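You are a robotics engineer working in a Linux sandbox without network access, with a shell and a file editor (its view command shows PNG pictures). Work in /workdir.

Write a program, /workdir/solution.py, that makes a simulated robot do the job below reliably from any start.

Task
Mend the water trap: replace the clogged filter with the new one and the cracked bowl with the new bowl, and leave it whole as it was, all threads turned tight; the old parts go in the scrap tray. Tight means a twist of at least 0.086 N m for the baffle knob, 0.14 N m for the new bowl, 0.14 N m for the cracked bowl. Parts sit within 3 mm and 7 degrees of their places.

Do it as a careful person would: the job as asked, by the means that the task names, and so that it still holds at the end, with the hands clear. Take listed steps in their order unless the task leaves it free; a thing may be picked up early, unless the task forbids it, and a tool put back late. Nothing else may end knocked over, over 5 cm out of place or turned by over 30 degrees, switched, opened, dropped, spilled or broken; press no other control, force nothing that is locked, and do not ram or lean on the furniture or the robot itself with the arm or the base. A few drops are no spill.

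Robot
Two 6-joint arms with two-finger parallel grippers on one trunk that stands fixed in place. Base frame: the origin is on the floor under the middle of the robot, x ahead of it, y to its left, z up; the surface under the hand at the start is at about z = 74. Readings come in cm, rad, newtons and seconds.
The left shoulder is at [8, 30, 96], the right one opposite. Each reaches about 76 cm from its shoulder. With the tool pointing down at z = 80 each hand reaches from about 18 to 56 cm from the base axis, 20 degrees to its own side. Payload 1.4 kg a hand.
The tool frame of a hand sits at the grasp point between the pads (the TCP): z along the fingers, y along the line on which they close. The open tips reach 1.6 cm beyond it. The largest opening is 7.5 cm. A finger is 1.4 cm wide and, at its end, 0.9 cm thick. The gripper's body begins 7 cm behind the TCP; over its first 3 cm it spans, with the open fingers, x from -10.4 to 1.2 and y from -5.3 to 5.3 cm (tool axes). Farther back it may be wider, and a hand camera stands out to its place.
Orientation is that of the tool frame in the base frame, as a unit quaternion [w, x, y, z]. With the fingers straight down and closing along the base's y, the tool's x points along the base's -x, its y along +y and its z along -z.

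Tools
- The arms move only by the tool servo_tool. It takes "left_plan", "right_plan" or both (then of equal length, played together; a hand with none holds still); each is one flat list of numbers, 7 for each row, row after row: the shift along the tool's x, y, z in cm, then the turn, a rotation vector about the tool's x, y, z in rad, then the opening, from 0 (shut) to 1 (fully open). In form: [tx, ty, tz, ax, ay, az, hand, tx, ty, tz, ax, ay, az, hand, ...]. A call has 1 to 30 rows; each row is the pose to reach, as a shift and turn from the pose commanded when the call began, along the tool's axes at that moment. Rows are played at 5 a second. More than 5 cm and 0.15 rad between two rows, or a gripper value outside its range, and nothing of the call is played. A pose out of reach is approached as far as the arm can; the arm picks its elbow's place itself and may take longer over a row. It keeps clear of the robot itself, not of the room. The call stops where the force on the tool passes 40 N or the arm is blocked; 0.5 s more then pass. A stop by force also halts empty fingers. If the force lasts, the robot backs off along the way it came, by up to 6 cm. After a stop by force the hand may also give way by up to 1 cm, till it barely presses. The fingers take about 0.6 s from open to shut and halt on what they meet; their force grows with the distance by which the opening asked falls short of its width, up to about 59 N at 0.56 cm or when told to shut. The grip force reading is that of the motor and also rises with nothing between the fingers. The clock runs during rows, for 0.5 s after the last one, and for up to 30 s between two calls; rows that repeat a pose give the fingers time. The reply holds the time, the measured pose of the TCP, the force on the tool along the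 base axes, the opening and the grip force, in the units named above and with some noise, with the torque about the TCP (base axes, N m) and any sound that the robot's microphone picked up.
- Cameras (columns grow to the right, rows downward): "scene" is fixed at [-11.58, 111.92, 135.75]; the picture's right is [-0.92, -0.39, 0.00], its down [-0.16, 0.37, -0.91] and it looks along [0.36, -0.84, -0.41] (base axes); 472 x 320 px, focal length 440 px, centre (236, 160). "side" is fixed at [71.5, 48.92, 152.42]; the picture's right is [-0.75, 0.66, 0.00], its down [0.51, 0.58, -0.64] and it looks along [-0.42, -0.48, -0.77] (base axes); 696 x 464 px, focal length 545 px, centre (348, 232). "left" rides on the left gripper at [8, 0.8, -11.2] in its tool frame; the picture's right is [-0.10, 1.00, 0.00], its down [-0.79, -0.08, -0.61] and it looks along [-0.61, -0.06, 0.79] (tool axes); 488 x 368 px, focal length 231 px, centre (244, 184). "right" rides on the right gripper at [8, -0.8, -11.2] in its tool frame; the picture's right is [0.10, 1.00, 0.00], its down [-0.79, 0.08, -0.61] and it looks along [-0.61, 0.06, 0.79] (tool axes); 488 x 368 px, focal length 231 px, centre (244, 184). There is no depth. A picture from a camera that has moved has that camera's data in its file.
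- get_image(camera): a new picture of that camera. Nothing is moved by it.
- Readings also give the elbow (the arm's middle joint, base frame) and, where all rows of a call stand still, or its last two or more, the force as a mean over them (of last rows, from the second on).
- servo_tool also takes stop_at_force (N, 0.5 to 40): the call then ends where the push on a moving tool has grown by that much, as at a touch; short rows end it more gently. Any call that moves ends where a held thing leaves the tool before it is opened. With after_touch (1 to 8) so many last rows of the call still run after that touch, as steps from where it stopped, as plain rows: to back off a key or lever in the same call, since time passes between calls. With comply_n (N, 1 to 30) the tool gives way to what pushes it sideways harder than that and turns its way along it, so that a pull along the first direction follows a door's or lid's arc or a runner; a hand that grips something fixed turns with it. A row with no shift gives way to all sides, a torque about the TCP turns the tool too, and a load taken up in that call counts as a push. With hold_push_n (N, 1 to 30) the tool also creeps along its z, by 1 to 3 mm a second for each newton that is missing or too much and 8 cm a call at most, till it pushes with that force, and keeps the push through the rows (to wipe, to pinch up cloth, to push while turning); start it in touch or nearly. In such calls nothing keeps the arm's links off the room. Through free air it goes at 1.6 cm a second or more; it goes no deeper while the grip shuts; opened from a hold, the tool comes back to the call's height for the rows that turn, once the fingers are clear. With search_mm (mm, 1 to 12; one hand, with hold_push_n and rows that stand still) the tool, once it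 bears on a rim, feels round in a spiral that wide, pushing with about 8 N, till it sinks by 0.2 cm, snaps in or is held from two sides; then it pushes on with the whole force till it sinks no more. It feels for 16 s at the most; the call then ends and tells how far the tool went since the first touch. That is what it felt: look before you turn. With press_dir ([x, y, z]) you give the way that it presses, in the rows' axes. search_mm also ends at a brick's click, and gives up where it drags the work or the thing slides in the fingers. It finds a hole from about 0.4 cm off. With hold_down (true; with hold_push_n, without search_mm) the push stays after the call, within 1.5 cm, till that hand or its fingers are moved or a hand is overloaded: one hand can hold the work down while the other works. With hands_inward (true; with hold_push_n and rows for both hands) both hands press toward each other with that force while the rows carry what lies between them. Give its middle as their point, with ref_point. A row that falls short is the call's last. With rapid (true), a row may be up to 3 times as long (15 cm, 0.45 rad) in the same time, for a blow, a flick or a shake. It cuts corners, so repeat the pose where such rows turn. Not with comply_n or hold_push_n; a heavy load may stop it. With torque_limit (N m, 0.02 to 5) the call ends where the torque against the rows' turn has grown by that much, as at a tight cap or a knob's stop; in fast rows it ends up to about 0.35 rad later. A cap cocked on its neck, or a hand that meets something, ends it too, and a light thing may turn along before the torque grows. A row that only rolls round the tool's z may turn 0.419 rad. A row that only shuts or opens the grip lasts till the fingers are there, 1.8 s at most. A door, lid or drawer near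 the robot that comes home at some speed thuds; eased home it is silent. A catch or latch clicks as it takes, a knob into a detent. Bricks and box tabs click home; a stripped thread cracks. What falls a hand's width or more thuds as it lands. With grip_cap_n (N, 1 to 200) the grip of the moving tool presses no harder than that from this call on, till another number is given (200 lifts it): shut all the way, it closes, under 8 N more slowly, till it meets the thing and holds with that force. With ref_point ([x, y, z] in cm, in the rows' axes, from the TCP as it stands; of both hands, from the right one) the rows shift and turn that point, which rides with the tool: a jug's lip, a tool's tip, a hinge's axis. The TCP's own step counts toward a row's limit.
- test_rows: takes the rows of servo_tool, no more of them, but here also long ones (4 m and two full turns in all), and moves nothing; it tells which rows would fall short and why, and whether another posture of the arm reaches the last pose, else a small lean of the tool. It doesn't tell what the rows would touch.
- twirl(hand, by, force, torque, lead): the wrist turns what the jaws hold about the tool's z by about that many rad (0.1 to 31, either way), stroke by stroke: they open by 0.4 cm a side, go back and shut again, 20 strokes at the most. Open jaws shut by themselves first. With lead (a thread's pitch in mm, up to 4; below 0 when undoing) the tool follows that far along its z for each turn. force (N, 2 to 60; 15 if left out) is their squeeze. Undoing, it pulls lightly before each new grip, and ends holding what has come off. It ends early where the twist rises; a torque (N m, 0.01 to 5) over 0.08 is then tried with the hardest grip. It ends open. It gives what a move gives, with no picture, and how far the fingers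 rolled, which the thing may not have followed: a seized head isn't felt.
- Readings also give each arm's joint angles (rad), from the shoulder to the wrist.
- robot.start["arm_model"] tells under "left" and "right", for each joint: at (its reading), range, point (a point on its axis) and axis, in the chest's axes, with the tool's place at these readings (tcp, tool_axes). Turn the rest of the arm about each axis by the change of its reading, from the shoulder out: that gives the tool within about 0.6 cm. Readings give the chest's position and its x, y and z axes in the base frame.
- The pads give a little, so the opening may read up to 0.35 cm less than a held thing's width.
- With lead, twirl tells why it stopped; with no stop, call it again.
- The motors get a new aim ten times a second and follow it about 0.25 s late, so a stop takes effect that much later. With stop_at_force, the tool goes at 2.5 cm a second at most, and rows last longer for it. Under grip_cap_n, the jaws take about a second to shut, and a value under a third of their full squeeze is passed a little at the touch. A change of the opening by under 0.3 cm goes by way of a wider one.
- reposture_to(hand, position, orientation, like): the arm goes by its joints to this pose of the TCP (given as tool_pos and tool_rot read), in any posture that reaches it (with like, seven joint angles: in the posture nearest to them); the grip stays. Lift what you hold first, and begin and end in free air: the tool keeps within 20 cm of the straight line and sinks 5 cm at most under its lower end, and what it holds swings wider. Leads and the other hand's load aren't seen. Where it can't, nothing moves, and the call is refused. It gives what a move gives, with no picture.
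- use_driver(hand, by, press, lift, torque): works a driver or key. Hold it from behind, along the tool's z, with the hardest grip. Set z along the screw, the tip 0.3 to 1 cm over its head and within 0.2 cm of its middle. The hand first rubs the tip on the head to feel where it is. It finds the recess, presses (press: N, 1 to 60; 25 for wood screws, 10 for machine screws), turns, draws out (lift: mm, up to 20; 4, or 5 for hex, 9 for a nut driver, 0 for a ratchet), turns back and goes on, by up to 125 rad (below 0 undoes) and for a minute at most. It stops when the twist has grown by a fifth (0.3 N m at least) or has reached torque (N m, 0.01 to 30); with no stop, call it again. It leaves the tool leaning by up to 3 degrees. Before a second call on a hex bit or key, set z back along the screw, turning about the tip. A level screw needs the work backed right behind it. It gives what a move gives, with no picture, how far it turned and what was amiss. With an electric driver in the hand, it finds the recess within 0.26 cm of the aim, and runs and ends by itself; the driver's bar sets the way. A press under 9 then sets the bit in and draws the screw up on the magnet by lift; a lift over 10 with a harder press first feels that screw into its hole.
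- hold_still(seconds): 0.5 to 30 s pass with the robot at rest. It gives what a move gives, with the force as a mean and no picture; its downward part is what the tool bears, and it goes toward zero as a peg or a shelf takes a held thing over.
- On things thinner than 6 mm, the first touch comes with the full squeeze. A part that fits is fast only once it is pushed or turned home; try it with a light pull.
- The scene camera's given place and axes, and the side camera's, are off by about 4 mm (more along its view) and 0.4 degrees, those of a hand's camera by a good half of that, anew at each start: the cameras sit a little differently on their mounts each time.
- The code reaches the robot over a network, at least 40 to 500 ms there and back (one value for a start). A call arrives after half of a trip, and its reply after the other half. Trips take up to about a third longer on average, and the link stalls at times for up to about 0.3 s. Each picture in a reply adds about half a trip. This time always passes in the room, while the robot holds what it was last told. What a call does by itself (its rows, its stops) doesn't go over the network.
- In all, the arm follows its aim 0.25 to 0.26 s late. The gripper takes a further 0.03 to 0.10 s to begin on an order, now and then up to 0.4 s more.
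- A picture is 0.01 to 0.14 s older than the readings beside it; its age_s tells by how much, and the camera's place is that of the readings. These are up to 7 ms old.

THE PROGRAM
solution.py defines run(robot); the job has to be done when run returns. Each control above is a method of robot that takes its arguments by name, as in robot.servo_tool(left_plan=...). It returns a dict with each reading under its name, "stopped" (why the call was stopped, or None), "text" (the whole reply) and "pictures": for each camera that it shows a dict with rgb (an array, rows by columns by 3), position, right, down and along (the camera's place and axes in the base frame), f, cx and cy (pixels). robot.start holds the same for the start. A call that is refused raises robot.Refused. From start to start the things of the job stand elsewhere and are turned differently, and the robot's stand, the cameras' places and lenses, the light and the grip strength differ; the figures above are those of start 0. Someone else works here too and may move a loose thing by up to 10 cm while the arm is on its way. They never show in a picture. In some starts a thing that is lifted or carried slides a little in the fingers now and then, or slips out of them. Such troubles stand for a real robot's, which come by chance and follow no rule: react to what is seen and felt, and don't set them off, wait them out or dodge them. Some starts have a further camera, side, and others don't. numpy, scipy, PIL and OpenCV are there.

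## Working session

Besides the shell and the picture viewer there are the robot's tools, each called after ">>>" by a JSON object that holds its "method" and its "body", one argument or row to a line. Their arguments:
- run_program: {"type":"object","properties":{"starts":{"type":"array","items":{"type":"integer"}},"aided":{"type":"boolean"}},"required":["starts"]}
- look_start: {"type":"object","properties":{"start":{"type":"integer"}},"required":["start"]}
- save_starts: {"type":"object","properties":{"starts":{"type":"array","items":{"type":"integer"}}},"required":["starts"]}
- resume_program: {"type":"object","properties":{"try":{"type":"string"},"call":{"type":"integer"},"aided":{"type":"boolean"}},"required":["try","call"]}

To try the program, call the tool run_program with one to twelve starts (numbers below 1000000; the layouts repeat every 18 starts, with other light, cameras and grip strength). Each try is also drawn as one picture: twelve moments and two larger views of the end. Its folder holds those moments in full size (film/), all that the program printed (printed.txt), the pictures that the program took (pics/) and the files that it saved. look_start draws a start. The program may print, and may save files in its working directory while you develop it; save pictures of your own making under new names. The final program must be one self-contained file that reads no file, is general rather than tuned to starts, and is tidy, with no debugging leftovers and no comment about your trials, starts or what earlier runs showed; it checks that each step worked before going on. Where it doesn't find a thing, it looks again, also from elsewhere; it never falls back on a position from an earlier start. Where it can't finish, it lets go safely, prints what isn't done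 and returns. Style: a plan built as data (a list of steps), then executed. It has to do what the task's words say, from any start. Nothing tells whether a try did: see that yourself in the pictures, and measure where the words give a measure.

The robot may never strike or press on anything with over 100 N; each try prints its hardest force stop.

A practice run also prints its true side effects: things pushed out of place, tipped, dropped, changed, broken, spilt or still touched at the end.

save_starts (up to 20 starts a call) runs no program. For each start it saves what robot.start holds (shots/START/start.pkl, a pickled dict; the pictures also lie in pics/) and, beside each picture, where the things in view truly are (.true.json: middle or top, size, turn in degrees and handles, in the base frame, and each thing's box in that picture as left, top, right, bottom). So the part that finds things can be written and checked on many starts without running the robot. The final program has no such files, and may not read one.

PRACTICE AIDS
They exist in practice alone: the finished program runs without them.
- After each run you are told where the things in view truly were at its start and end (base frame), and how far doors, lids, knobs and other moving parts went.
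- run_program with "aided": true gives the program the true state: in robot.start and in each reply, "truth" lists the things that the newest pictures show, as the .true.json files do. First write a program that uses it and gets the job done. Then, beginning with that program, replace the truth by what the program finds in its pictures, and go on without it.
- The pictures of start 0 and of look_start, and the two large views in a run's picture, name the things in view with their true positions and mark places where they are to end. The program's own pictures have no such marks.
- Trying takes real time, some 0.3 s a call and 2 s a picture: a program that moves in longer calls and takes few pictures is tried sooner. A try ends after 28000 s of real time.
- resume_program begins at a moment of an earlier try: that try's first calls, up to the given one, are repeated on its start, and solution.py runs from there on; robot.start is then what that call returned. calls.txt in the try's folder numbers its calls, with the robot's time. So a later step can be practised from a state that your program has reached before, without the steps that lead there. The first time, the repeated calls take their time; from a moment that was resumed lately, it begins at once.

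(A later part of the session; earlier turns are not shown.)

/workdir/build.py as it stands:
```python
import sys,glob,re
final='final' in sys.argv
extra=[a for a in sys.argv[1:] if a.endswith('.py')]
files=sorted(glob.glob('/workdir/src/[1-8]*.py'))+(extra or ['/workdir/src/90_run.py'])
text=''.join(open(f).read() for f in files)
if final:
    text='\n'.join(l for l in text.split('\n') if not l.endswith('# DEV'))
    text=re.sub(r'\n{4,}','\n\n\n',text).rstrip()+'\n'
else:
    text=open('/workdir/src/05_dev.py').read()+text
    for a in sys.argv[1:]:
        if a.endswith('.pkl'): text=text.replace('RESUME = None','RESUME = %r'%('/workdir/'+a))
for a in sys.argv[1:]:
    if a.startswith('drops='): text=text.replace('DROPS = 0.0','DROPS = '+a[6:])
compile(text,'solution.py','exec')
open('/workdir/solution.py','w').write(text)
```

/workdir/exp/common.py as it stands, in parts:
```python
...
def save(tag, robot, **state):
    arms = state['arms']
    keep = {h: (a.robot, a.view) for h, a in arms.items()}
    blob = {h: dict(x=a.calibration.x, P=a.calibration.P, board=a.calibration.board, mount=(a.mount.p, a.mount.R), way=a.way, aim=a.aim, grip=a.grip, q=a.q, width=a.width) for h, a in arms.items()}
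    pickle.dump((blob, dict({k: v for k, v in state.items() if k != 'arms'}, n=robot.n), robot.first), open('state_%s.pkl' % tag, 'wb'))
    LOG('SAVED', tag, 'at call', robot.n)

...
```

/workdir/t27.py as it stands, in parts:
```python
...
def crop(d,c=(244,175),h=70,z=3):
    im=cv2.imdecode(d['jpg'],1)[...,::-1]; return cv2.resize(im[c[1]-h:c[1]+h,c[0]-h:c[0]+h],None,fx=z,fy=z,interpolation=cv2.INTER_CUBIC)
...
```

View /workdir/runs/044_start301/film.png

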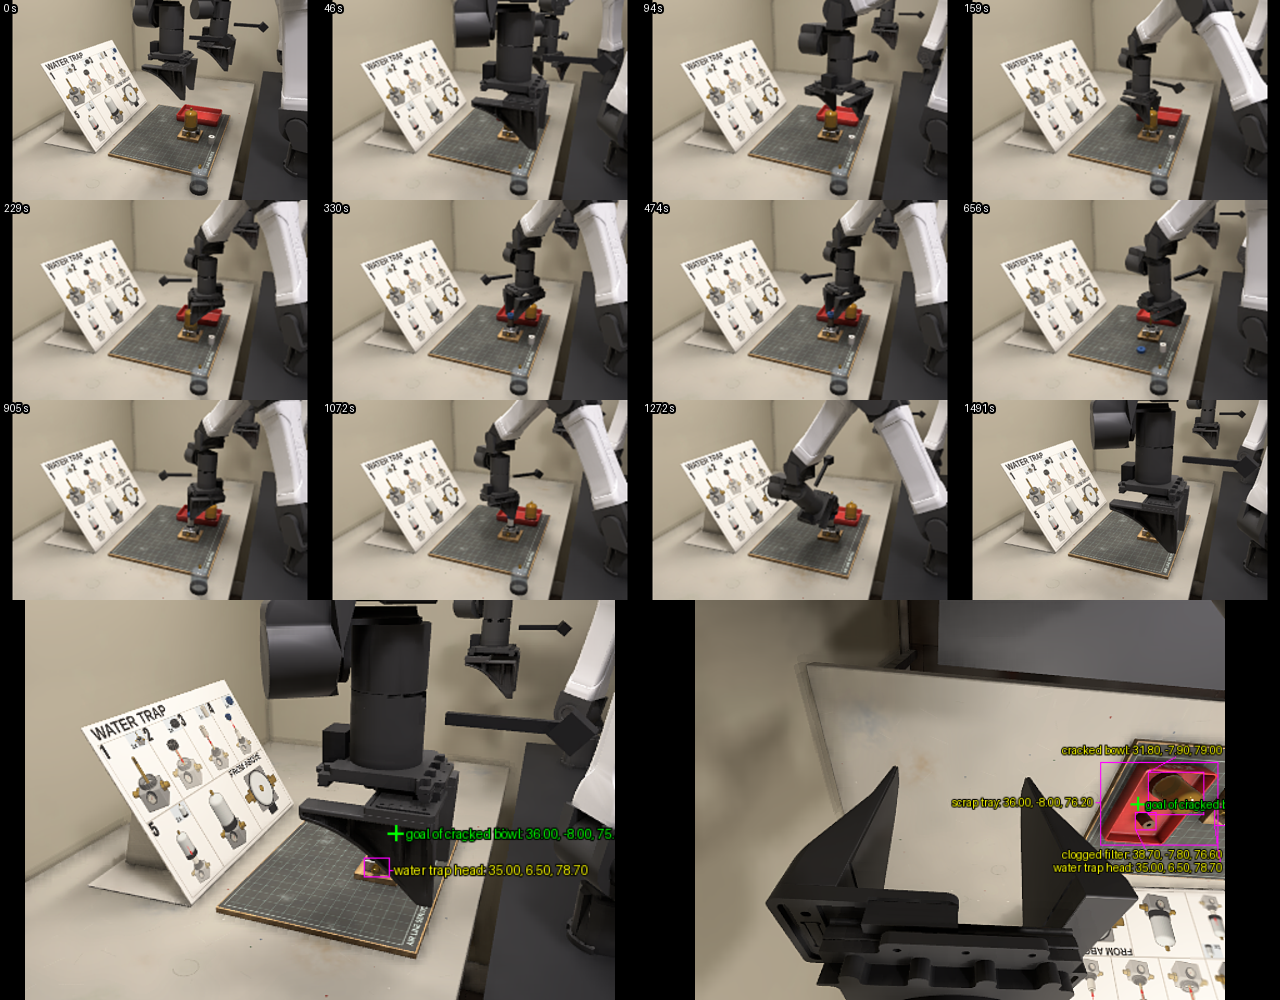

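```bash
cd /workdir && awk '/===== 10/{f=1} /===== 11/{f=0} f' runs/044_start301/log.txt | grep -v '^fix' | cut -c1-200 | head -70; grep -h 'gauge baffle' runs/044_start30[12]/log.txt | cut -c1-200
```

```text
===== 10 put the new bowl on the trap
SAVED 10 at call 390 t=1106 cpu 96
choose new bowl 5.47 ('left', array([-13.71,  24.36,   2.75]), array([ 0.,  0., -1.]), 2.2, 0.0)
travel left [-13.71  24.36  10.5 ] yaw 1.3 lift 1 short 0.00
   confirm new bowl q 0.62 shown 1.00 (array([0.01, 0.01, 0.11]), 'E[-0.07 -0.    0.09] t0')
spot scrap tray 0.00 None None
   confirm new bowl q 0.60 shown 1.00 (array([0.02, 0.01, 0.13]), 'E[-0.06 -0.02  0.11] t0')
   confirm new bowl q 0.69 shown 1.00 (array([ 0.03,  0.09, -0.01]), 'E[-0.03  0.06 -0.04] t0')
   at the part, miss [0.19 0.09 0.09]
   gripped new bowl 4.1
   confirm new bowl q 0.75 shown 0.99 (array([ 0.04, -0.03,  0.02]), 'E[ 0.05  0.07 -0.  ] t0')
   in hand new bowl q 0.69 of 0.74 shift 0.00 err E[-0.04  0.05 -0.04] t0 w 4.10
travel left [-5.16  1.31 13.04] yaw 1.0 lift 2 short 0.00
   in hand new bowl q 0.13 of 0.74 shift 0.10 err E[ 0.16 -0.01  2.63] t6 w 4.04
SLID? new bowl sunk 0.32 tipped 0.42 (array([-0.19,  0.25, -2.42,  0.04,  0.04, -0.  ]), 'E[0.12 0.09 0.21] t6')
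spot scrap tray 0.00 None None
travel left [-5.11  1.24 15.47] yaw 1.0 lift 1 short 0.00
   in hand new bowl q 0.48 of 0.42 shift 0.02 err E[0.13 0.1  0.25] t7 w 4.04
TROUBLE put the new bowl on the trap the new bowl slid in the fingers and needs a new grip 
   in hand new bowl q 0.44 of 0.42 shift 0.02 err E[0.17 0.08 0.21] t7 w 4.04
travel left [-5.12 12.73 12.07] yaw 1.0 lift 2 short 0.00
   in hand new bowl q 0.47 of 0.42 shift 0.04 err E[0.15 0.05 0.17] t7 w 4.04
spot scrap tray 0.00 None None
   [411 servo_tool t=1160] stopped in row 9 (left hand): the held thing left the tool; the commanded pose is now the measured one []
TROUBLE free the hands the left hand was stopped near [-5.1 12.7  6.1]: stopped in row 9 (left hand): the held thing left the tool; the commanded pose is now the measured one 
TROUBLE free the hands the new bowl slipped out of the fingers 
===== 10 put the new bowl on the trap
SAVED 10 at call 415 t=1166 cpu 106
search new bowl [-5.38 12.6   6.13]
travel left [-5.38 12.6  14.5 ] yaw 1.1 lift 1 short 0.00
travel left [-5.38 12.6  14.5 ] yaw -2.2 lift 1 short 0.00
spot new bowl 0.33 (array([-7.63, 11.92,  2.29]), array([-0.83, -0.56, -0.03])) E[0.1  0.04 0.07] t92
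choose new bowl -inf None
choose new bowl -inf None
choose new bowl -inf None
choose new bowl -inf None
choose new bowl -inf None
choose new bowl -5.89 ('right', array([-10.56,   9.85,   2.66]), array([ 0.5 ,  0.48, -0.73]), 1.8, -0.12)
choose new bowl -0.43 ('left', array([-10.19,  10.21,   2.99]), array([ 0.02,  0.02, -1.  ]), 2.2, 0.0)
travel left [-10.19  10.21  10.5 ] yaw 0.6 lift 1 short 0.00
   confirm new bowl q 0.66 shown 1.00 (array([ 0.09, -0.03, -0.23]), 'E[ 0.14  0.07 -0.27] t92')
spot scrap tray 0.00 None None
   confirm new bowl q 0.76 shown 1.00 (array([-0.04, -0.02, -0.15]), 'E[ 0.1   0.06 -0.18] t92')
   confirm new bowl q 0.74 shown 1.00 (array([ 0.02,  0.  , -0.13]), 'E[ 0.12  0.06 -0.13] t92')
   at the part, miss [ 0.08 -0.07 -0.02]
   gripped new bowl 4.1
   confirm new bowl q 0.78 shown 0.98 (array([ 0.03, -0.05, -0.09]), 'E[ 0.1   0.09 -0.14] t92')
   in hand new bowl q 0.73 of 0.75 shift 0.02 err E[0.11 0.1  0.06] t92 w 4.10
travel left [-4.68 13.4   9.06] yaw 0.8 lift 1 short 0.00
   in hand new bowl q 0.76 of 0.75 shift 0.02 err E[ 0.1   0.12 -0.01] t90 w 4.10
spot scrap tray 0.00 None None
   confirm new bowl q 0.70 shown 1.00 (array([-0.3 ,  0.22, -0.19]), 'E[ 0.12  0.11 -0.24] t92')
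choose new bowl 3.95 ('left', array([-5.29, 13.2 ,  2.66]), array([ 0.48,  0.49, -0.73]), 2.2, 0.0)
travel left [-5.29 13.2  10.5 ] yaw 0.8 lift 1 short 0.00
   confirm new bowl q 0.48 shown 0.90 (array([ 0.06,  0.06, -0.15]), 'E[ 0.19  0.17 -0.15] t92')
spot scrap tray 0.00 None None
   confirm new bowl q 0.48 shown 1.00 (array([-0.01, -0.01, -0.11]), 'E[ 0.17  0.16 -0.08] t92')
   confirm new bowl q 0.50 shown 1.00 (array([-0.07, -0.08, -0.05]), 'E[0.09 0.08 0.01] t92')
   at the part, miss [ 0.07 -0.08  0.1 ]
   gripped new bowl 4.07
   confirm new bowl q 0.53 shown 1.00 (array([-0.03, -0.14, -0.11]), 'E[ 0.04  0.09 -0.03] t92')
   in hand new bowl q 0.52 of 0.53 shift 0.00 err E[0.07 0.09 0.07] t92 w 4.07
travel left [-4.92  1.95 12.94] yaw 1.3 lift 4 short 0.00
   in hand new bowl q 0.41 of 0.53 shift 0.04 err E[ 0.04  0.09 -0.09] t1 w 4.07
   in hand new bowl q 0.38 of 0.53 shift 0.05 err E[-0.    0.02 -0.07] t1 w 4.07
     miss [ 0.04 -0.  ] above 0.35
   in hand new bowl q 0.38 of 0.53 shift 0.05 err E[ 0.    0.02 -0.07] t1 w 4.07
     miss [ 0.04 -0.  ] above 0.36
     dipped [-0.26  0.05 -0.46]
   in hand new bowl q 0.40 of 0.53 shift 0.04 err E[ 0.06  0.07 -0.09] t1 w 4.07
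   gauge baffle knob q 0.90 shown 2.00 (array([ 0.  , -0.03,  6.57]), array([-0.  ,  0.01]), 'E[ 0.01 -0.02 -0.03] t0')
   gauge baffle knob q 0.82 shown 2.00 (array([-0.02,  0.03,  7.17]), array([0.01, 0.01]), 'E[-0.03  0.03 -0.04] t0')
   gauge baffle knob q 0.85 shown 2.00 (array([ 0.04, -0.03,  6.59]), array([-0.  ,  0.01]), 'E[ 0.01  0.   -0.02] t0')
   gauge baffle knob q 0.91 shown 2.00 (array([ 0.  , -0.  ,  6.57]), array([0.01, 0.01]), 'E[ 0.   -0.02 -0.04] t0')
   gauge baffle knob q 0.83 shown 2.00 (array([-0.02,  0.01,  7.19]), array([0.  , 0.02]), 'E[-0.02  0.   -0.01] t0')
   gauge baffle knob q 0.88 shown 2.00 (array([ 0.04, -0.02,  6.62]), array([-0.02,  0.01]), 'E[ 0.01 -0.02  0.02] t0')
```

```bash
cd /workdir && python3 build.py final && python3 t52.py && cp solution.py old/solution_final_a.py && md5sum solution.py
```

```text
used once: ['__matmul__']
attr never read: ['back']
lines 2360 longest [119, 119, 119, 119, 120, 120, 120, 120, 120, 120, 120, 120] 0
['open']
1a4686d45566e980fac427bcb32bdfe4  solution.py
```

>>> {"method": "run_program", "body": {
  "starts": [307,308,309,310,311,312,313],
  "aided": false
}}

```text
start 307: the program ran to its end; ended at 1264 s after 482 calls; force stops 0; side effects: none; picture: runs/045_start307/film.png
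truly, at the start (base frame, cm): new filter middle [22.4, 21.4, 76.2], turned 140.0 degrees; new bowl middle [42.8, 12.6, 78.6], turned -15.0 degrees; cracked bowl middle [30.5, 6.5, 81.6], turned -90.0 degrees; scrap tray top [31.0, -8.0, 75.4], turned -90.0 degrees; scrap tray middle [31.0, -8.0, 76.2], turned -90.0 degrees; water trap head middle [30.0, 6.5, 78.7], turned -90.0 degrees; repair board middle [35.5, 5.0, 75.0], turned -90.0 degrees; trap leaflet middle [63.8, 4.2, 87.3], turned -95.0 degrees
truly, at the end (base frame, cm): new filter middle [30.5, 6.5, 80.4], turned 137.0 degrees; baffle knob middle [30.5, 6.5, 82.3], turned -5.0 degrees; new bowl middle [30.5, 6.5, 81.6], turned -26.0 degrees; clogged filter middle [28.5, -9.7, 76.6], turned -120.0 degrees; cracked bowl middle [35.1, -7.3, 79.0], turned -109.0 degrees; scrap tray top [31.0, -8.0, 75.4], turned -90.0 degrees; scrap tray middle [31.0, -8.0, 76.2], turned -90.0 degrees; water trap head middle [30.0, 6.5, 78.7], turned -91.0 degrees
The water trap is mended.

start 308: the program ran to its end; ended at 1433 s after 519 calls; force stops 0; side effects: none; picture: runs/045_start308/film.png
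truly, at the start (base frame, cm): new filter middle [22.1, -6.9, 76.2], turned -167.0 degrees; new bowl middle [37.3, -4.5, 78.6], turned 55.0 degrees; cracked bowl middle [30.5, -3.5, 81.6], turned -90.0 degrees; scrap tray top [31.0, -18.0, 75.4], turned -90.0 degrees; water trap head middle [30.0, -3.5, 78.7], turned -90.0 degrees; scrap tray middle [31.0, -18.0, 76.2], turned -90.0 degrees; repair board middle [35.5, -5.0, 75.0], turned -90.0 degrees; trap leaflet middle [66.3, -5.6, 87.3], turned -91.0 degrees
truly, at the end (base frame, cm): swirl vane middle [30.5, -3.4, 78.6], turned -91.0 degrees; new filter middle [30.5, -3.5, 80.4], turned -139.0 degrees; baffle knob middle [30.5, -3.5, 82.3], turned -9.0 degrees; new bowl middle [30.5, -3.5, 81.6], turned 71.0 degrees; clogged filter middle [33.6, -17.8, 76.6], turned -90.0 degrees; cracked bowl middle [27.1, -17.0, 79.0], turned -31.0 degrees; scrap tray top [31.0, -18.0, 75.4], turned -90.0 degrees; scrap tray middle [31.0, -18.0, 76.2], turned -90.0 degrees; water trap head middle [30.0, -3.5, 78.7], turned -91.0 degrees; repair board middle [35.5, -5.0, 75.0], turned -90.0 degrees
The water trap is mended.

start 309: the program ran to its end; ended at 1279 s after 486 calls; force stops 0; side effects: none; picture: runs/045_start309/film.png
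truly, at the start (base frame, cm): new filter middle [38.0, 9.2, 76.2], turned -107.0 degrees; new bowl middle [50.0, -0.5, 78.6], turned 158.0 degrees; cracked bowl middle [40.5, -8.5, 81.6], turned -90.0 degrees; scrap tray top [41.0, -23.0, 75.4], turned -90.0 degrees; scrap tray middle [41.0, -23.0, 76.2], turned -90.0 degrees; water trap head middle [40.0, -8.5, 78.7], turned -90.0 degrees; repair board middle [45.5, -10.0, 75.0], turned -90.0 degrees
truly, at the end (base frame, cm): swirl vane middle [40.5, -8.5, 78.6], turned -92.0 degrees; new filter middle [40.5, -8.5, 80.4], turned -122.0 degrees; baffle knob middle [40.5, -8.5, 82.3], turned -11.0 degrees; new bowl middle [40.5, -8.5, 81.6], turned 158.0 degrees; clogged filter middle [38.7, -21.3, 76.6], turned -30.0 degrees; cracked bowl middle [44.9, -23.0, 79.0], turned -159.0 degrees; scrap tray top [41.0, -23.0, 75.4], turned -90.0 degrees; scrap tray middle [41.0, -23.0, 76.2], turned -90.0 degrees; water trap head middle [40.1, -8.5, 78.7], turned -91.0 degrees
The water trap is mended.

start 310: the program ran to its end; ended at 1384 s after 516 calls; force stops 0; side effects: none; picture: runs/045_start310/film.png
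truly, at the start (base frame, cm): new filter middle [42.9, -3.0, 76.2], turned -83.0 degrees; new bowl middle [45.6, 28.6, 77.6], turned 124.0 degrees; cracked bowl middle [40.5, 6.5, 81.6], turned -90.0 degrees; scrap tray top [52.2, 10.7, 75.4], turned 172.0 degrees; water trap head middle [40.0, 6.5, 78.7], turned -90.0 degrees; repair board middle [45.5, 5.0, 75.0], turned -90.0 degrees; scrap tray middle [52.2, 10.7, 76.2], turned 172.0 degrees
truly, at the end (base frame, cm): swirl vane middle [40.5, 6.5, 78.6], turned -92.0 degrees; new filter middle [40.5, 6.5, 80.4], turned -85.0 degrees; baffle knob middle [40.5, 6.5, 82.3], turned -1.0 degrees; new bowl middle [40.5, 6.5, 81.6], turned 121.0 degrees; clogged filter middle [51.6, 7.9, 76.6], turned 165.0 degrees; cracked bowl middle [52.7, 14.1, 79.0], turned -61.0 degrees; scrap tray top [52.2, 10.7, 75.4], turned 172.0 degrees
Trouble while trying to put the new bowl on the trap: the new bowl slid in the fingers and needs a new grip
The water trap is mended.

start 311: the program ran to its end; ended at 1280 s after 482 calls; force stops 0; side effects: none; picture: runs/045_start311/film.png
truly, at the start (base frame, cm): new filter middle [40.0, 33.7, 75.2], turned 122.0 degrees; new bowl middle [36.4, 21.1, 78.6], turned -33.0 degrees; cracked bowl middle [40.5, 11.5, 81.6], turned -90.0 degrees; scrap tray top [41.0, -3.0, 75.4], turned -90.0 degrees; water trap head middle [40.0, 11.5, 78.7], turned -90.0 degrees; scrap tray middle [41.0, -3.0, 76.2], turned -90.0 degrees; repair board middle [45.5, 10.0, 75.0], turned -90.0 degrees; trap leaflet middle [72.1, 9.6, 87.3], turned -91.0 degrees
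truly, at the end (base frame, cm): new filter middle [40.5, 11.6, 80.4], turned 120.0 degrees; baffle knob middle [40.5, 11.5, 82.3], turned 37.0 degrees; new bowl middle [40.5, 11.5, 81.6], turned -34.0 degrees; clogged filter middle [43.9, -2.9, 76.6], turned 2.0 degrees; cracked bowl middle [37.3, -2.7, 79.0], turned -165.0 degrees; scrap tray top [41.0, -3.0, 75.4], turned -90.0 degrees; water trap head middle [40.1, 11.5, 78.7], turned -91.0 degrees
The water trap is mended.

start 312: the program ran to its end; ended at 1498 s after 491 calls; force stops 0; side effects: none; picture: runs/045_start312/film.png
truly, at the start (base frame, cm): new filter middle [38.6, 3.2, 76.2], turned -84.0 degrees; new bowl middle [36.9, 26.2, 76.1], turned 1.0 degrees; cracked bowl middle [45.5, 1.5, 81.6], turned -90.0 degrees; scrap tray top [46.0, -13.0, 75.4], turned -90.0 degrees; water trap head middle [45.0, 1.5, 78.7], turned -90.0 degrees; scrap tray middle [46.0, -13.0, 76.2], turned -90.0 degrees; repair board middle [50.5, 0.0, 75.0], turned -90.0 degrees
truly, at the end (base frame, cm): swirl vane middle [45.5, 1.5, 78.6], turned -91.0 degrees; new filter middle [45.5, 1.5, 80.4], turned -84.0 degrees; baffle knob middle [45.5, 1.5, 82.3], turned 13.0 degrees; new bowl middle [45.5, 1.5, 81.6], turned -33.0 degrees; cracked bowl middle [42.3, -12.2, 79.0], turned 167.0 degrees; scrap tray top [46.0, -13.0, 75.4], turned -90.0 degrees; scrap tray middle [46.0, -13.0, 76.2], turned -90.0 degrees
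The water trap is mended.

start 313: the program ran to its end; ended at 1321 s after 471 calls; force stops 0; side effects: none; picture: runs/045_start313/film.png
truly, at the start (base frame, cm): new filter middle [50.3, 5.5, 76.2], turned 138.0 degrees; new bowl middle [42.8, 6.7, 78.6], turned 139.0 degrees; cracked bowl middle [40.5, -8.5, 81.6], turned -90.0 degrees; scrap tray top [41.0, -23.0, 75.4], turned -90.0 degrees; scrap tray middle [41.0, -23.0, 76.2], turned -90.0 degrees; water trap head middle [40.0, -8.5, 78.7], turned -90.0 degrees; repair board middle [45.5, -10.0, 75.0], turned -90.0 degrees
truly, at the end (base frame, cm): swirl vane middle [40.5, -8.5, 78.6], turned -92.0 degrees; new filter middle [40.5, -8.5, 80.4], turned -119.0 degrees; baffle knob middle [40.5, -8.5, 82.3], turned 0.0 degrees; new bowl middle [40.5, -8.5, 81.6], turned 143.0 degrees; clogged filter middle [38.5, -22.9, 76.6], turned 1.0 degrees; cracked bowl middle [44.9, -23.1, 79.0], turned -138.0 degrees; scrap tray top [41.0, -23.0, 75.4], turned -90.0 degrees; scrap tray middle [41.0, -23.0, 76.2], turned -90.0 degrees; water trap head middle [40.0, -8.5, 78.7], turned -91.0 degrees
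The water trap is mended.
```

```bash
cd /workdir && ls runs/045_start312 && ls runs/045_start312/pics | tail -6 && head -c 600 runs/045_start312/calls.txt && echo && grep -i 'torque' runs/045_start312/calls.txt | cut -c1-260 | tail -8
```

```text
calls.txt
film
film.png
pics
printed.txt
solution.py
540_left.json
540_left.png
544_right.json
544_right.png
547_right.json
547_right.png
1 5.6 s servo_tool
2 10.2 s servo_tool
3 10.6 s get_image
4 15.7 s servo_tool
5 16.1 s get_image
6 21.1 s servo_tool
7 21.5 s get_image
8 26.6 s servo_tool
9 27.0 s get_image
10 31.9 s servo_tool
11 32.3 s get_image
12 37.1 s servo_tool
13 37.5 s get_image
14 42.3 s servo_tool
15 42.8 s get_image
16 50.4 s servo_tool
17 52.3 s servo_tool
18 52.7 s get_image
19 61.5 s servo_tool
20 68.7 s servo_tool
21 69.8 s servo_tool
22 70.2 s get_image
23 75.4 s servo_tool
24 75.8 s get_image
25 80.9 s servo_tool
26 81.3 s get_image
27 86.3 s servo_tool
28 86.7 s get_image
29 91.5 s servo_tool
30 91.9 s get
```

View /workdir/runs/045_start312/film.png

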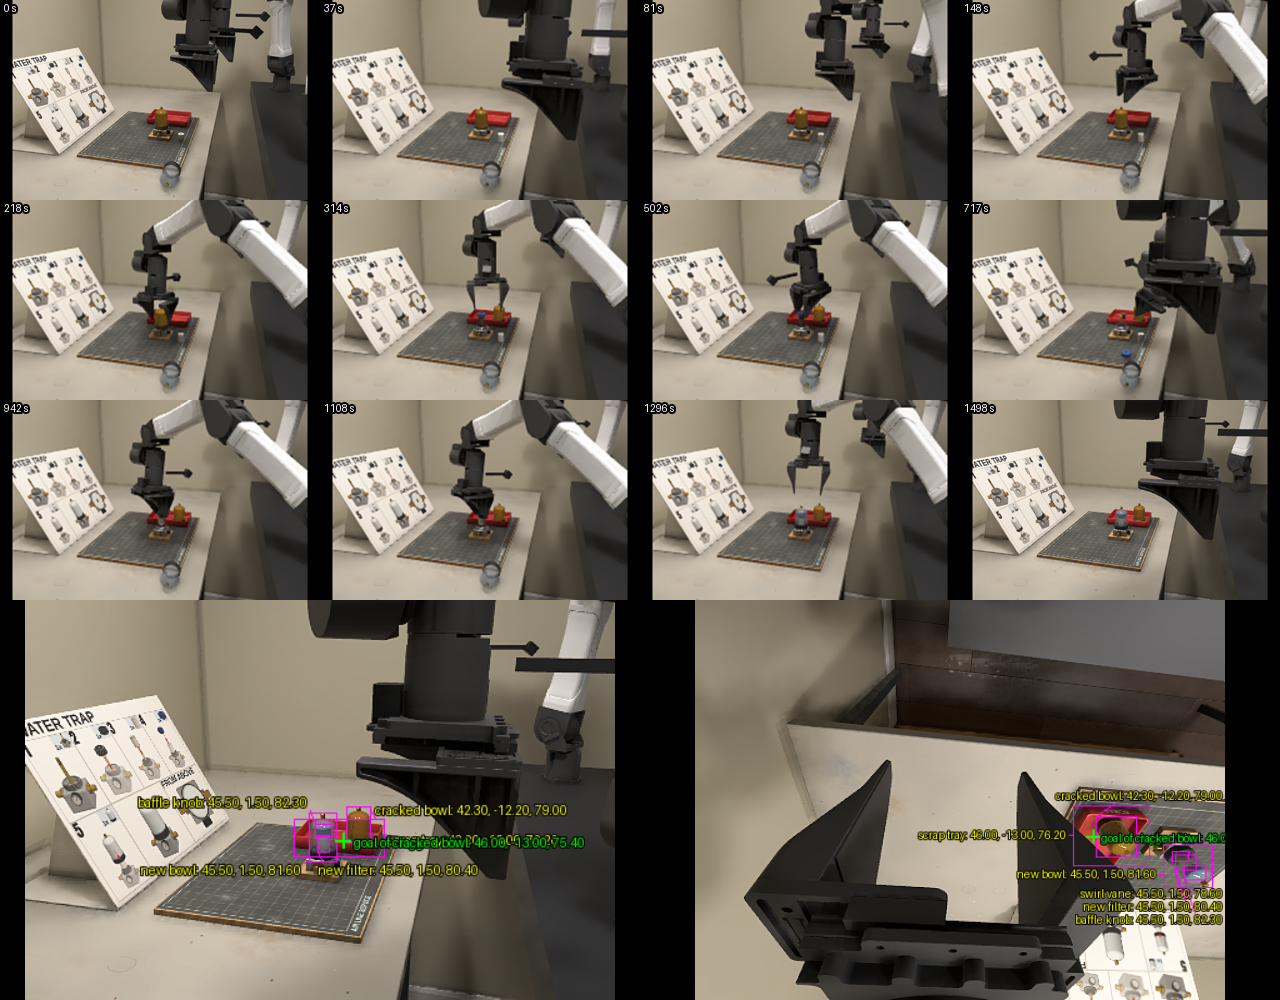

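```bash
cd /workdir && python3 - <<'EOF'
from PIL import Image
import glob
fs=sorted(glob.glob('runs/045_start312/pics/*.png'))[-3:]
ims=[Image.open(f).convert('RGB') for f in fs]
W=sum(i.width for i in ims); M=Image.new('RGB',(W,ims[0].height)); x=0
for i in ims: M.paste(i,(x,0)); x+=i.width
M.save('view/end312.png'); print(fs)
EOF
```

```text
['runs/045_start312/pics/540_left.png', 'runs/045_start312/pics/544_right.png', 'runs/045_start312/pics/547_right.png']
```

View /workdir/view/end312.png

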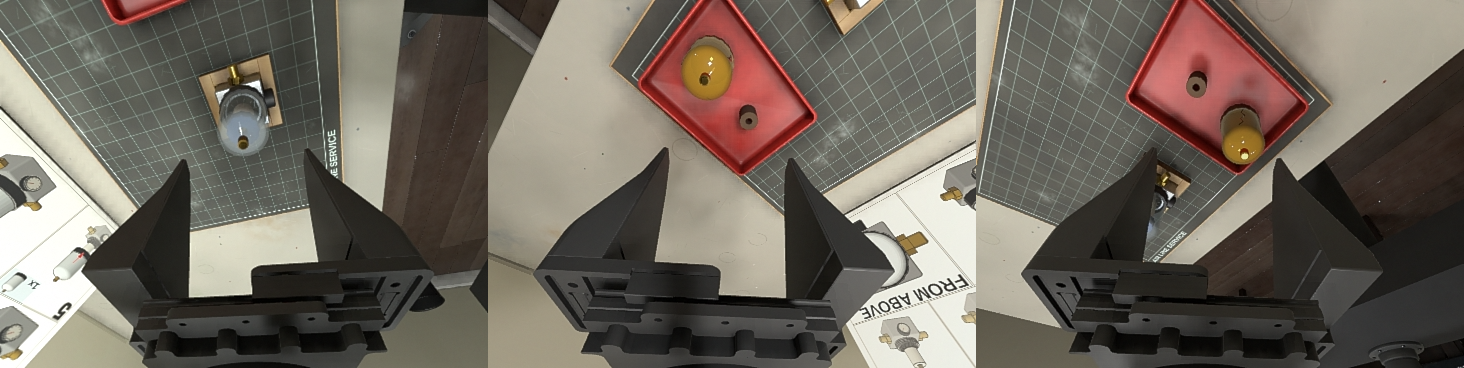

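>>> {"method": "run_program", "body": {
  "starts": [314,315,316,317,318,319,320],
  "aided": false
}}

```text
start 314: the program ran to its end; ended at 1423 s after 504 calls; force stops 0; side effects: none; picture: runs/046_start314/film.png
truly, at the start (base frame, cm): new filter middle [40.2, 24.4, 76.2], turned 71.0 degrees; new bowl middle [42.8, 14.4, 78.6], turned 171.0 degrees; cracked bowl middle [35.5, 11.5, 81.6], turned -90.0 degrees; scrap tray top [36.0, -3.0, 75.4], turned -90.0 degrees; scrap tray middle [36.0, -3.0, 76.2], turned -90.0 degrees; water trap head middle [35.0, 11.5, 78.7], turned -90.0 degrees; repair board middle [40.5, 10.0, 75.0], turned -90.0 degrees
truly, at the end (base frame, cm): swirl vane middle [35.5, 11.5, 78.6], turned -91.0 degrees; new filter middle [35.5, 11.5, 80.4], turned 13.0 degrees; baffle knob middle [35.5, 11.5, 82.3], turned -1.0 degrees; new bowl middle [35.5, 11.5, 81.6], turned 169.0 degrees; clogged filter middle [38.9, -1.4, 76.6], turned -134.0 degrees; cracked bowl middle [31.8, -2.7, 79.0], turned -152.0 degrees; scrap tray top [36.0, -3.0, 75.4], turned -90.0 degrees; water trap head middle [35.0, 11.5, 78.7], turned -91.0 degrees; repair board middle [40.5, 10.0, 75.0], turned -90.0 degrees
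The water trap is mended.

start 315: the program ran to its end; ended at 1395 s after 525 calls; force stops 0; side effects: none; picture: runs/046_start315/film.png
truly, at the start (base frame, cm): new filter middle [40.9, 6.5, 76.2], turned 25.0 degrees; new bowl middle [38.8, -4.4, 78.6], turned 83.0 degrees; cracked bowl middle [30.5, -3.5, 81.6], turned -90.0 degrees; scrap tray top [31.0, -18.0, 75.4], turned -90.0 degrees; scrap tray middle [31.0, -18.0, 76.2], turned -90.0 degrees; water trap head middle [30.0, -3.5, 78.7], turned -90.0 degrees; repair board middle [35.5, -5.0, 75.0], turned -90.0 degrees; trap leaflet middle [65.5, -5.1, 87.3], turned -90.0 degrees
truly, at the end (base frame, cm): swirl vane middle [30.5, -3.6, 78.6], turned -90.0 degrees; new filter middle [30.5, -3.6, 80.4], turned -31.0 degrees; new bowl middle [30.5, -3.5, 81.6], turned 110.0 degrees; clogged filter middle [28.5, -16.6, 76.6], turned -45.0 degrees; cracked bowl middle [34.9, -18.1, 79.0], turned -42.0 degrees; scrap tray top [31.0, -18.0, 75.4], turned -90.0 degrees; scrap tray middle [31.0, -18.0, 76.2], turned -90.0 degrees; water trap head middle [30.1, -3.5, 78.7], turned -91.0 degrees; repair board middle [35.5, -5.0, 75.0], turned -90.0 degrees
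Trouble while trying to put the new bowl on the trap: the new bowl slid in the fingers and needs a new grip
The water trap is mended.

start 316: the program ran to its end; ended at 1628 s after 746 calls; force stops 0; side effects: none; picture: runs/046_start316/film.png
truly, at the start (base frame, cm): new filter middle [52.6, 8.3, 76.2], turned -35.0 degrees; new bowl middle [56.5, 0.7, 78.6], turned -156.0 degrees; cracked bowl middle [45.5, -8.5, 81.6], turned -90.0 degrees; scrap tray top [46.0, -23.0, 75.4], turned -90.0 degrees; scrap tray middle [46.0, -23.0, 76.2], turned -90.0 degrees; water trap head middle [45.0, -8.5, 78.7], turned -90.0 degrees; repair board middle [50.5, -10.0, 75.0], turned -90.0 degrees
truly, at the end (base frame, cm): swirl vane middle [45.5, -8.5, 78.6], turned -91.0 degrees; new filter middle [45.6, -8.5, 80.4], turned -52.0 degrees; baffle knob middle [45.5, -8.5, 82.3], turned -12.0 degrees; new bowl middle [45.5, -8.5, 81.6], turned -144.0 degrees; clogged filter middle [43.3, -21.1, 76.6], turned -75.0 degrees; cracked bowl middle [48.1, -23.2, 79.0], turned -15.0 degrees; scrap tray top [46.1, -22.8, 75.4], turned -91.0 degrees; scrap tray middle [46.1, -22.8, 76.2], turned -91.0 degrees
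Trouble while trying to put the new bowl on the trap: the new bowl does not go over the stud
The water trap is mended.

start 317: the program ran to its end; ended at 1434 s after 538 calls; force stops 0; side effects: none; picture: runs/046_start317/film.png
truly, at the start (base frame, cm): new filter middle [41.1, 9.8, 76.2], turned -179.0 degrees; new bowl middle [30.2, 24.4, 78.6], turned -152.0 degrees; cracked bowl middle [30.5, 6.5, 81.6], turned -90.0 degrees; scrap tray top [31.0, -8.0, 75.4], turned -90.0 degrees; scrap tray middle [31.0, -8.0, 76.2], turned -90.0 degrees; water trap head middle [30.0, 6.5, 78.7], turned -90.0 degrees; repair board middle [35.5, 5.0, 75.0], turned -90.0 degrees; trap leaflet middle [63.8, 4.3, 87.3], turned -88.0 degrees
truly, at the end (base frame, cm): swirl vane middle [30.5, 6.6, 78.6], turned -91.0 degrees; new filter middle [30.5, 6.6, 80.4], turned 179.0 degrees; baffle knob middle [30.5, 6.5, 82.3], turned -47.0 degrees; new bowl middle [30.5, 6.5, 81.6], turned -153.0 degrees; clogged filter middle [28.6, -9.3, 76.6], turned -120.0 degrees; cracked bowl middle [34.5, -7.8, 79.0], turned -122.0 degrees; scrap tray top [31.0, -8.0, 75.4], turned -90.0 degrees; scrap tray middle [31.0, -8.0, 76.2], turned -90.0 degrees; water trap head middle [30.0, 6.5, 78.7], turned -91.0 degrees
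The water trap is mended.

start 318: the program ran to its end; ended at 1388 s after 536 calls; force stops 0; side effects: none; picture: runs/046_start318/film.png
truly, at the start (base frame, cm): new filter middle [45.7, 6.8, 76.2], turned 124.0 degrees; new bowl middle [35.7, 12.7, 78.6], turned 142.0 degrees; cracked bowl middle [35.5, -3.5, 81.6], turned -90.0 degrees; scrap tray top [36.0, -18.0, 75.4], turned -90.0 degrees; scrap tray middle [36.0, -18.0, 76.2], turned -90.0 degrees; water trap head middle [35.0, -3.5, 78.7], turned -90.0 degrees; repair board middle [40.5, -5.0, 75.0], turned -90.0 degrees; trap leaflet middle [70.0, -5.3, 87.3], turned -95.0 degrees
truly, at the end (base frame, cm): swirl vane middle [35.5, -3.5, 78.6], turned -91.0 degrees; new filter middle [35.5, -3.5, 80.4], turned 123.0 degrees; baffle knob middle [35.5, -3.5, 82.3], turned 167.0 degrees; new bowl middle [35.5, -3.5, 81.6], turned 141.0 degrees; clogged filter middle [38.5, -18.2, 76.6], turned -89.0 degrees; cracked bowl middle [32.5, -18.2, 79.0], turned 70.0 degrees; scrap tray top [36.0, -18.0, 75.4], turned -90.0 degrees; scrap tray middle [36.0, -18.0, 76.2], turned -90.0 degrees
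The water trap is mended.

start 319: the program ran to its end; ended at 1444 s after 529 calls; force stops 0; side effects: none; picture: runs/046_start319/film.png
truly, at the start (base frame, cm): new filter middle [28.2, 8.3, 76.2], turned 106.0 degrees; new bowl middle [26.8, 29.5, 77.6], turned -112.0 degrees; cracked bowl middle [35.5, 6.5, 81.6], turned -90.0 degrees; scrap tray top [36.0, -8.0, 75.4], turned -90.0 degrees; scrap tray middle [36.0, -8.0, 76.2], turned -90.0 degrees; water trap head middle [35.0, 6.5, 78.7], turned -90.0 degrees; repair board middle [40.5, 5.0, 75.0], turned -90.0 degrees; trap leaflet middle [70.1, 4.6, 87.3], turned -87.0 degrees
truly, at the end (base frame, cm): swirl vane middle [35.5, 6.5, 78.6], turned -93.0 degrees; new filter middle [35.5, 6.5, 80.4], turned 103.0 degrees; baffle knob middle [35.5, 6.5, 82.3], turned 14.0 degrees; new bowl middle [35.5, 6.5, 81.6], turned -112.0 degrees; clogged filter middle [38.7, -8.2, 76.6], turned 0.0 degrees; cracked bowl middle [32.1, -7.9, 79.0], turned -110.0 degrees; scrap tray top [36.0, -8.0, 75.4], turned -90.0 degrees; scrap tray middle [36.0, -8.0, 76.2], turned -90.0 degrees; water trap head middle [35.0, 6.5, 78.7], turned -91.0 degrees
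The water trap is mended.

start 320: the program ran to its end; ended at 1254 s after 486 calls; force stops 0; side effects: none; picture: runs/046_start320/film.png
truly, at the start (base frame, cm): new filter middle [21.6, 27.6, 75.2], turned -87.0 degrees; new bowl middle [28.7, 23.0, 78.6], turned 38.0 degrees; cracked bowl middle [30.5, 6.5, 81.6], turned -90.0 degrees; scrap tray top [31.0, -8.0, 75.4], turned -90.0 degrees; scrap tray middle [31.0, -8.0, 76.2], turned -90.0 degrees; water trap head middle [30.0, 6.5, 78.7], turned -90.0 degrees; repair board middle [35.5, 5.0, 75.0], turned -90.0 degrees; trap leaflet middle [66.8, 4.8, 87.3], turned -86.0 degrees
truly, at the end (base frame, cm): new filter middle [30.5, 6.5, 80.4], turned -91.0 degrees; new bowl middle [30.5, 6.5, 81.6], turned 25.0 degrees; clogged filter middle [28.3, -8.0, 76.6], turned -134.0 degrees; cracked bowl middle [35.0, -7.9, 79.0], turned 98.0 degrees; scrap tray top [31.0, -8.0, 75.4], turned -90.0 degrees; scrap tray middle [31.0, -8.0, 76.2], turned -90.0 degrees; water trap head middle [30.0, 6.5, 78.7], turned -91.0 degrees
The water trap is mended.
```

```bash
cd /workdir && cat > t54.py <<'EOF'
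# montage of a try's own pictures: t54.py run from to step [crop]
import sys,glob
from PIL import Image, ImageDraw
run,lo,hi,st=sys.argv[1],int(sys.argv[2]),int(sys.argv[3]),int(sys.argv[4])
fs=[f for f in sorted(glob.glob(f'runs/{run}/pics/*.png')) if f.split('/')[-1].split('_')[1][:-4] in('left','right') and lo<=int(f.split('/')[-1].split('_')[0])<=hi][::st]
box=tuple(map(int,sys.argv[5].split(','))) if len(sys.argv)>5 else (124,20,364,260)
w,h=box[2]-box[0],box[3]-box[1]; z=float(sys.argv[6]) if len(sys.argv)>6 else 1; w,h=int(w*z),int(h*z); c=min(len(fs),1460//w); r=-(-len(fs)//c)
M=Image.new('RGB',(c*w,r*h))
for k,f in enumerate(fs):
    i=Image.open(f).convert('RGB').crop(box).resize((w,h),Image.LANCZOS); ImageDraw.Draw(i).text((2,2),f.split('/')[-1][:-4],fill=(255,255,0)); M.paste(i,(k%c*w,k//c*h))
M.save('view/m.png'); print(len(fs))
EOF
ls runs/046_start316/pics/*.png | wc -l; ls runs/046_start316/pics/*.png | tail -1; python3 t54.py 046_start316 440 900 5
```

```text
187
runs/046_start316/pics/803_left.png
19
```

View /workdir/view/m.png

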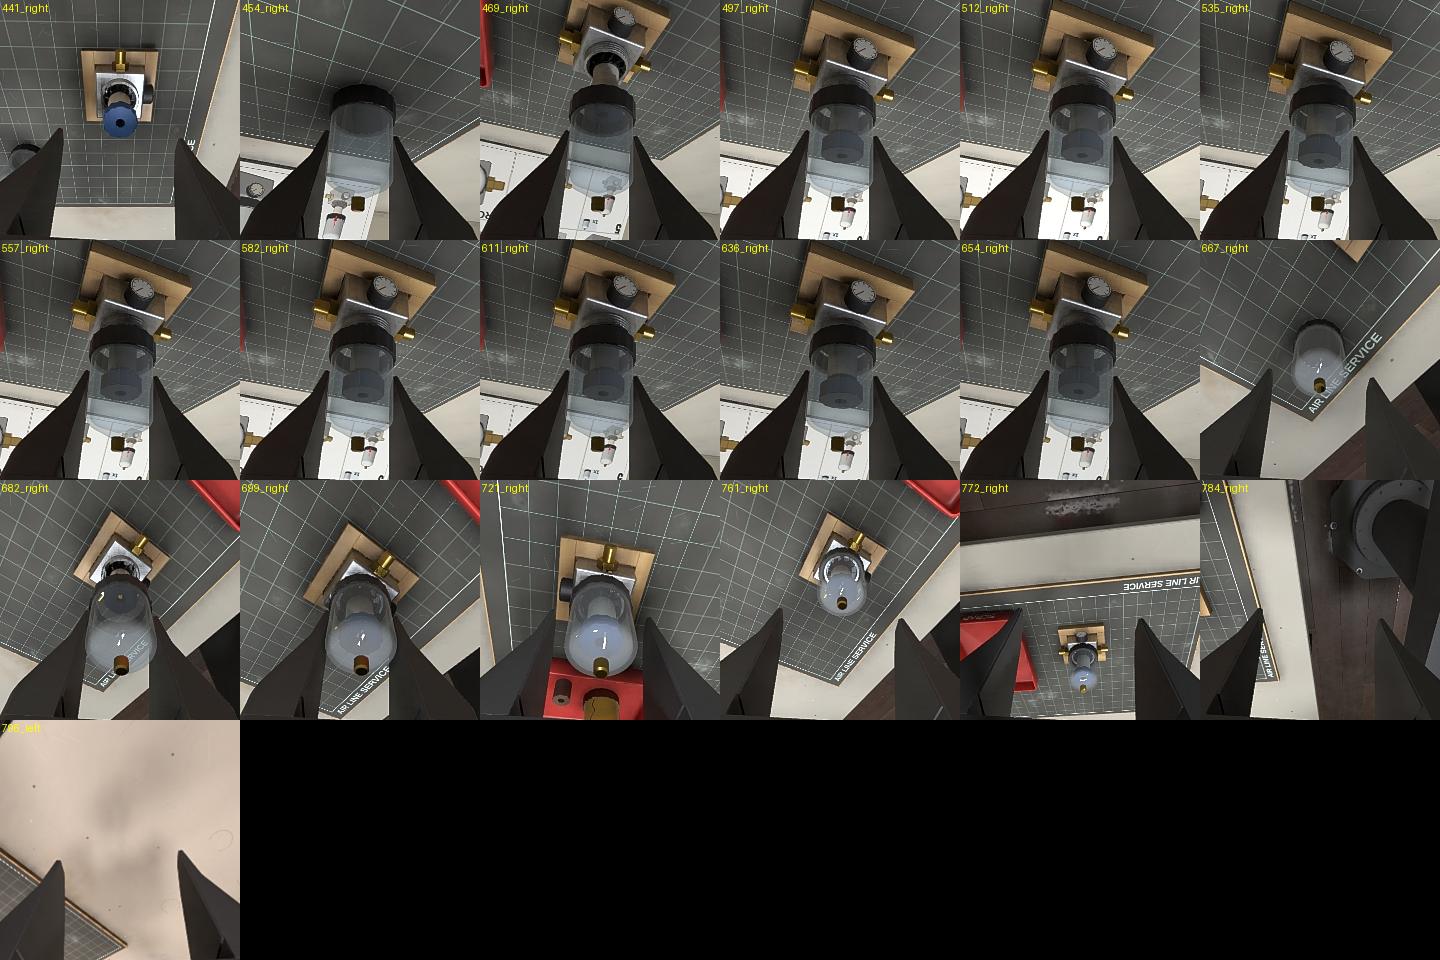

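```bash
cd /workdir && python3 t54.py 046_start316 758 803 1 0,0,488,368 0.59 && cp view/m.png view/m1.png && python3 - <<'EOF'
from PIL import Image
import glob
out=[]
for r in ('046_start315','046_start320'):
    fs=sorted(glob.glob(f'runs/{r}/pics/*.png'))[-4:-2]
    out+=[Image.open(f).convert('RGB').crop((164,20,324,200)).resize((360,405),Image.LANCZOS) for f in fs]
M=Image.new('RGB',(1440,405))
for k,i in enumerate(out): M.paste(i,(360*k,0))
M.save('view/m2.png')
EOF
```

```text
20
```

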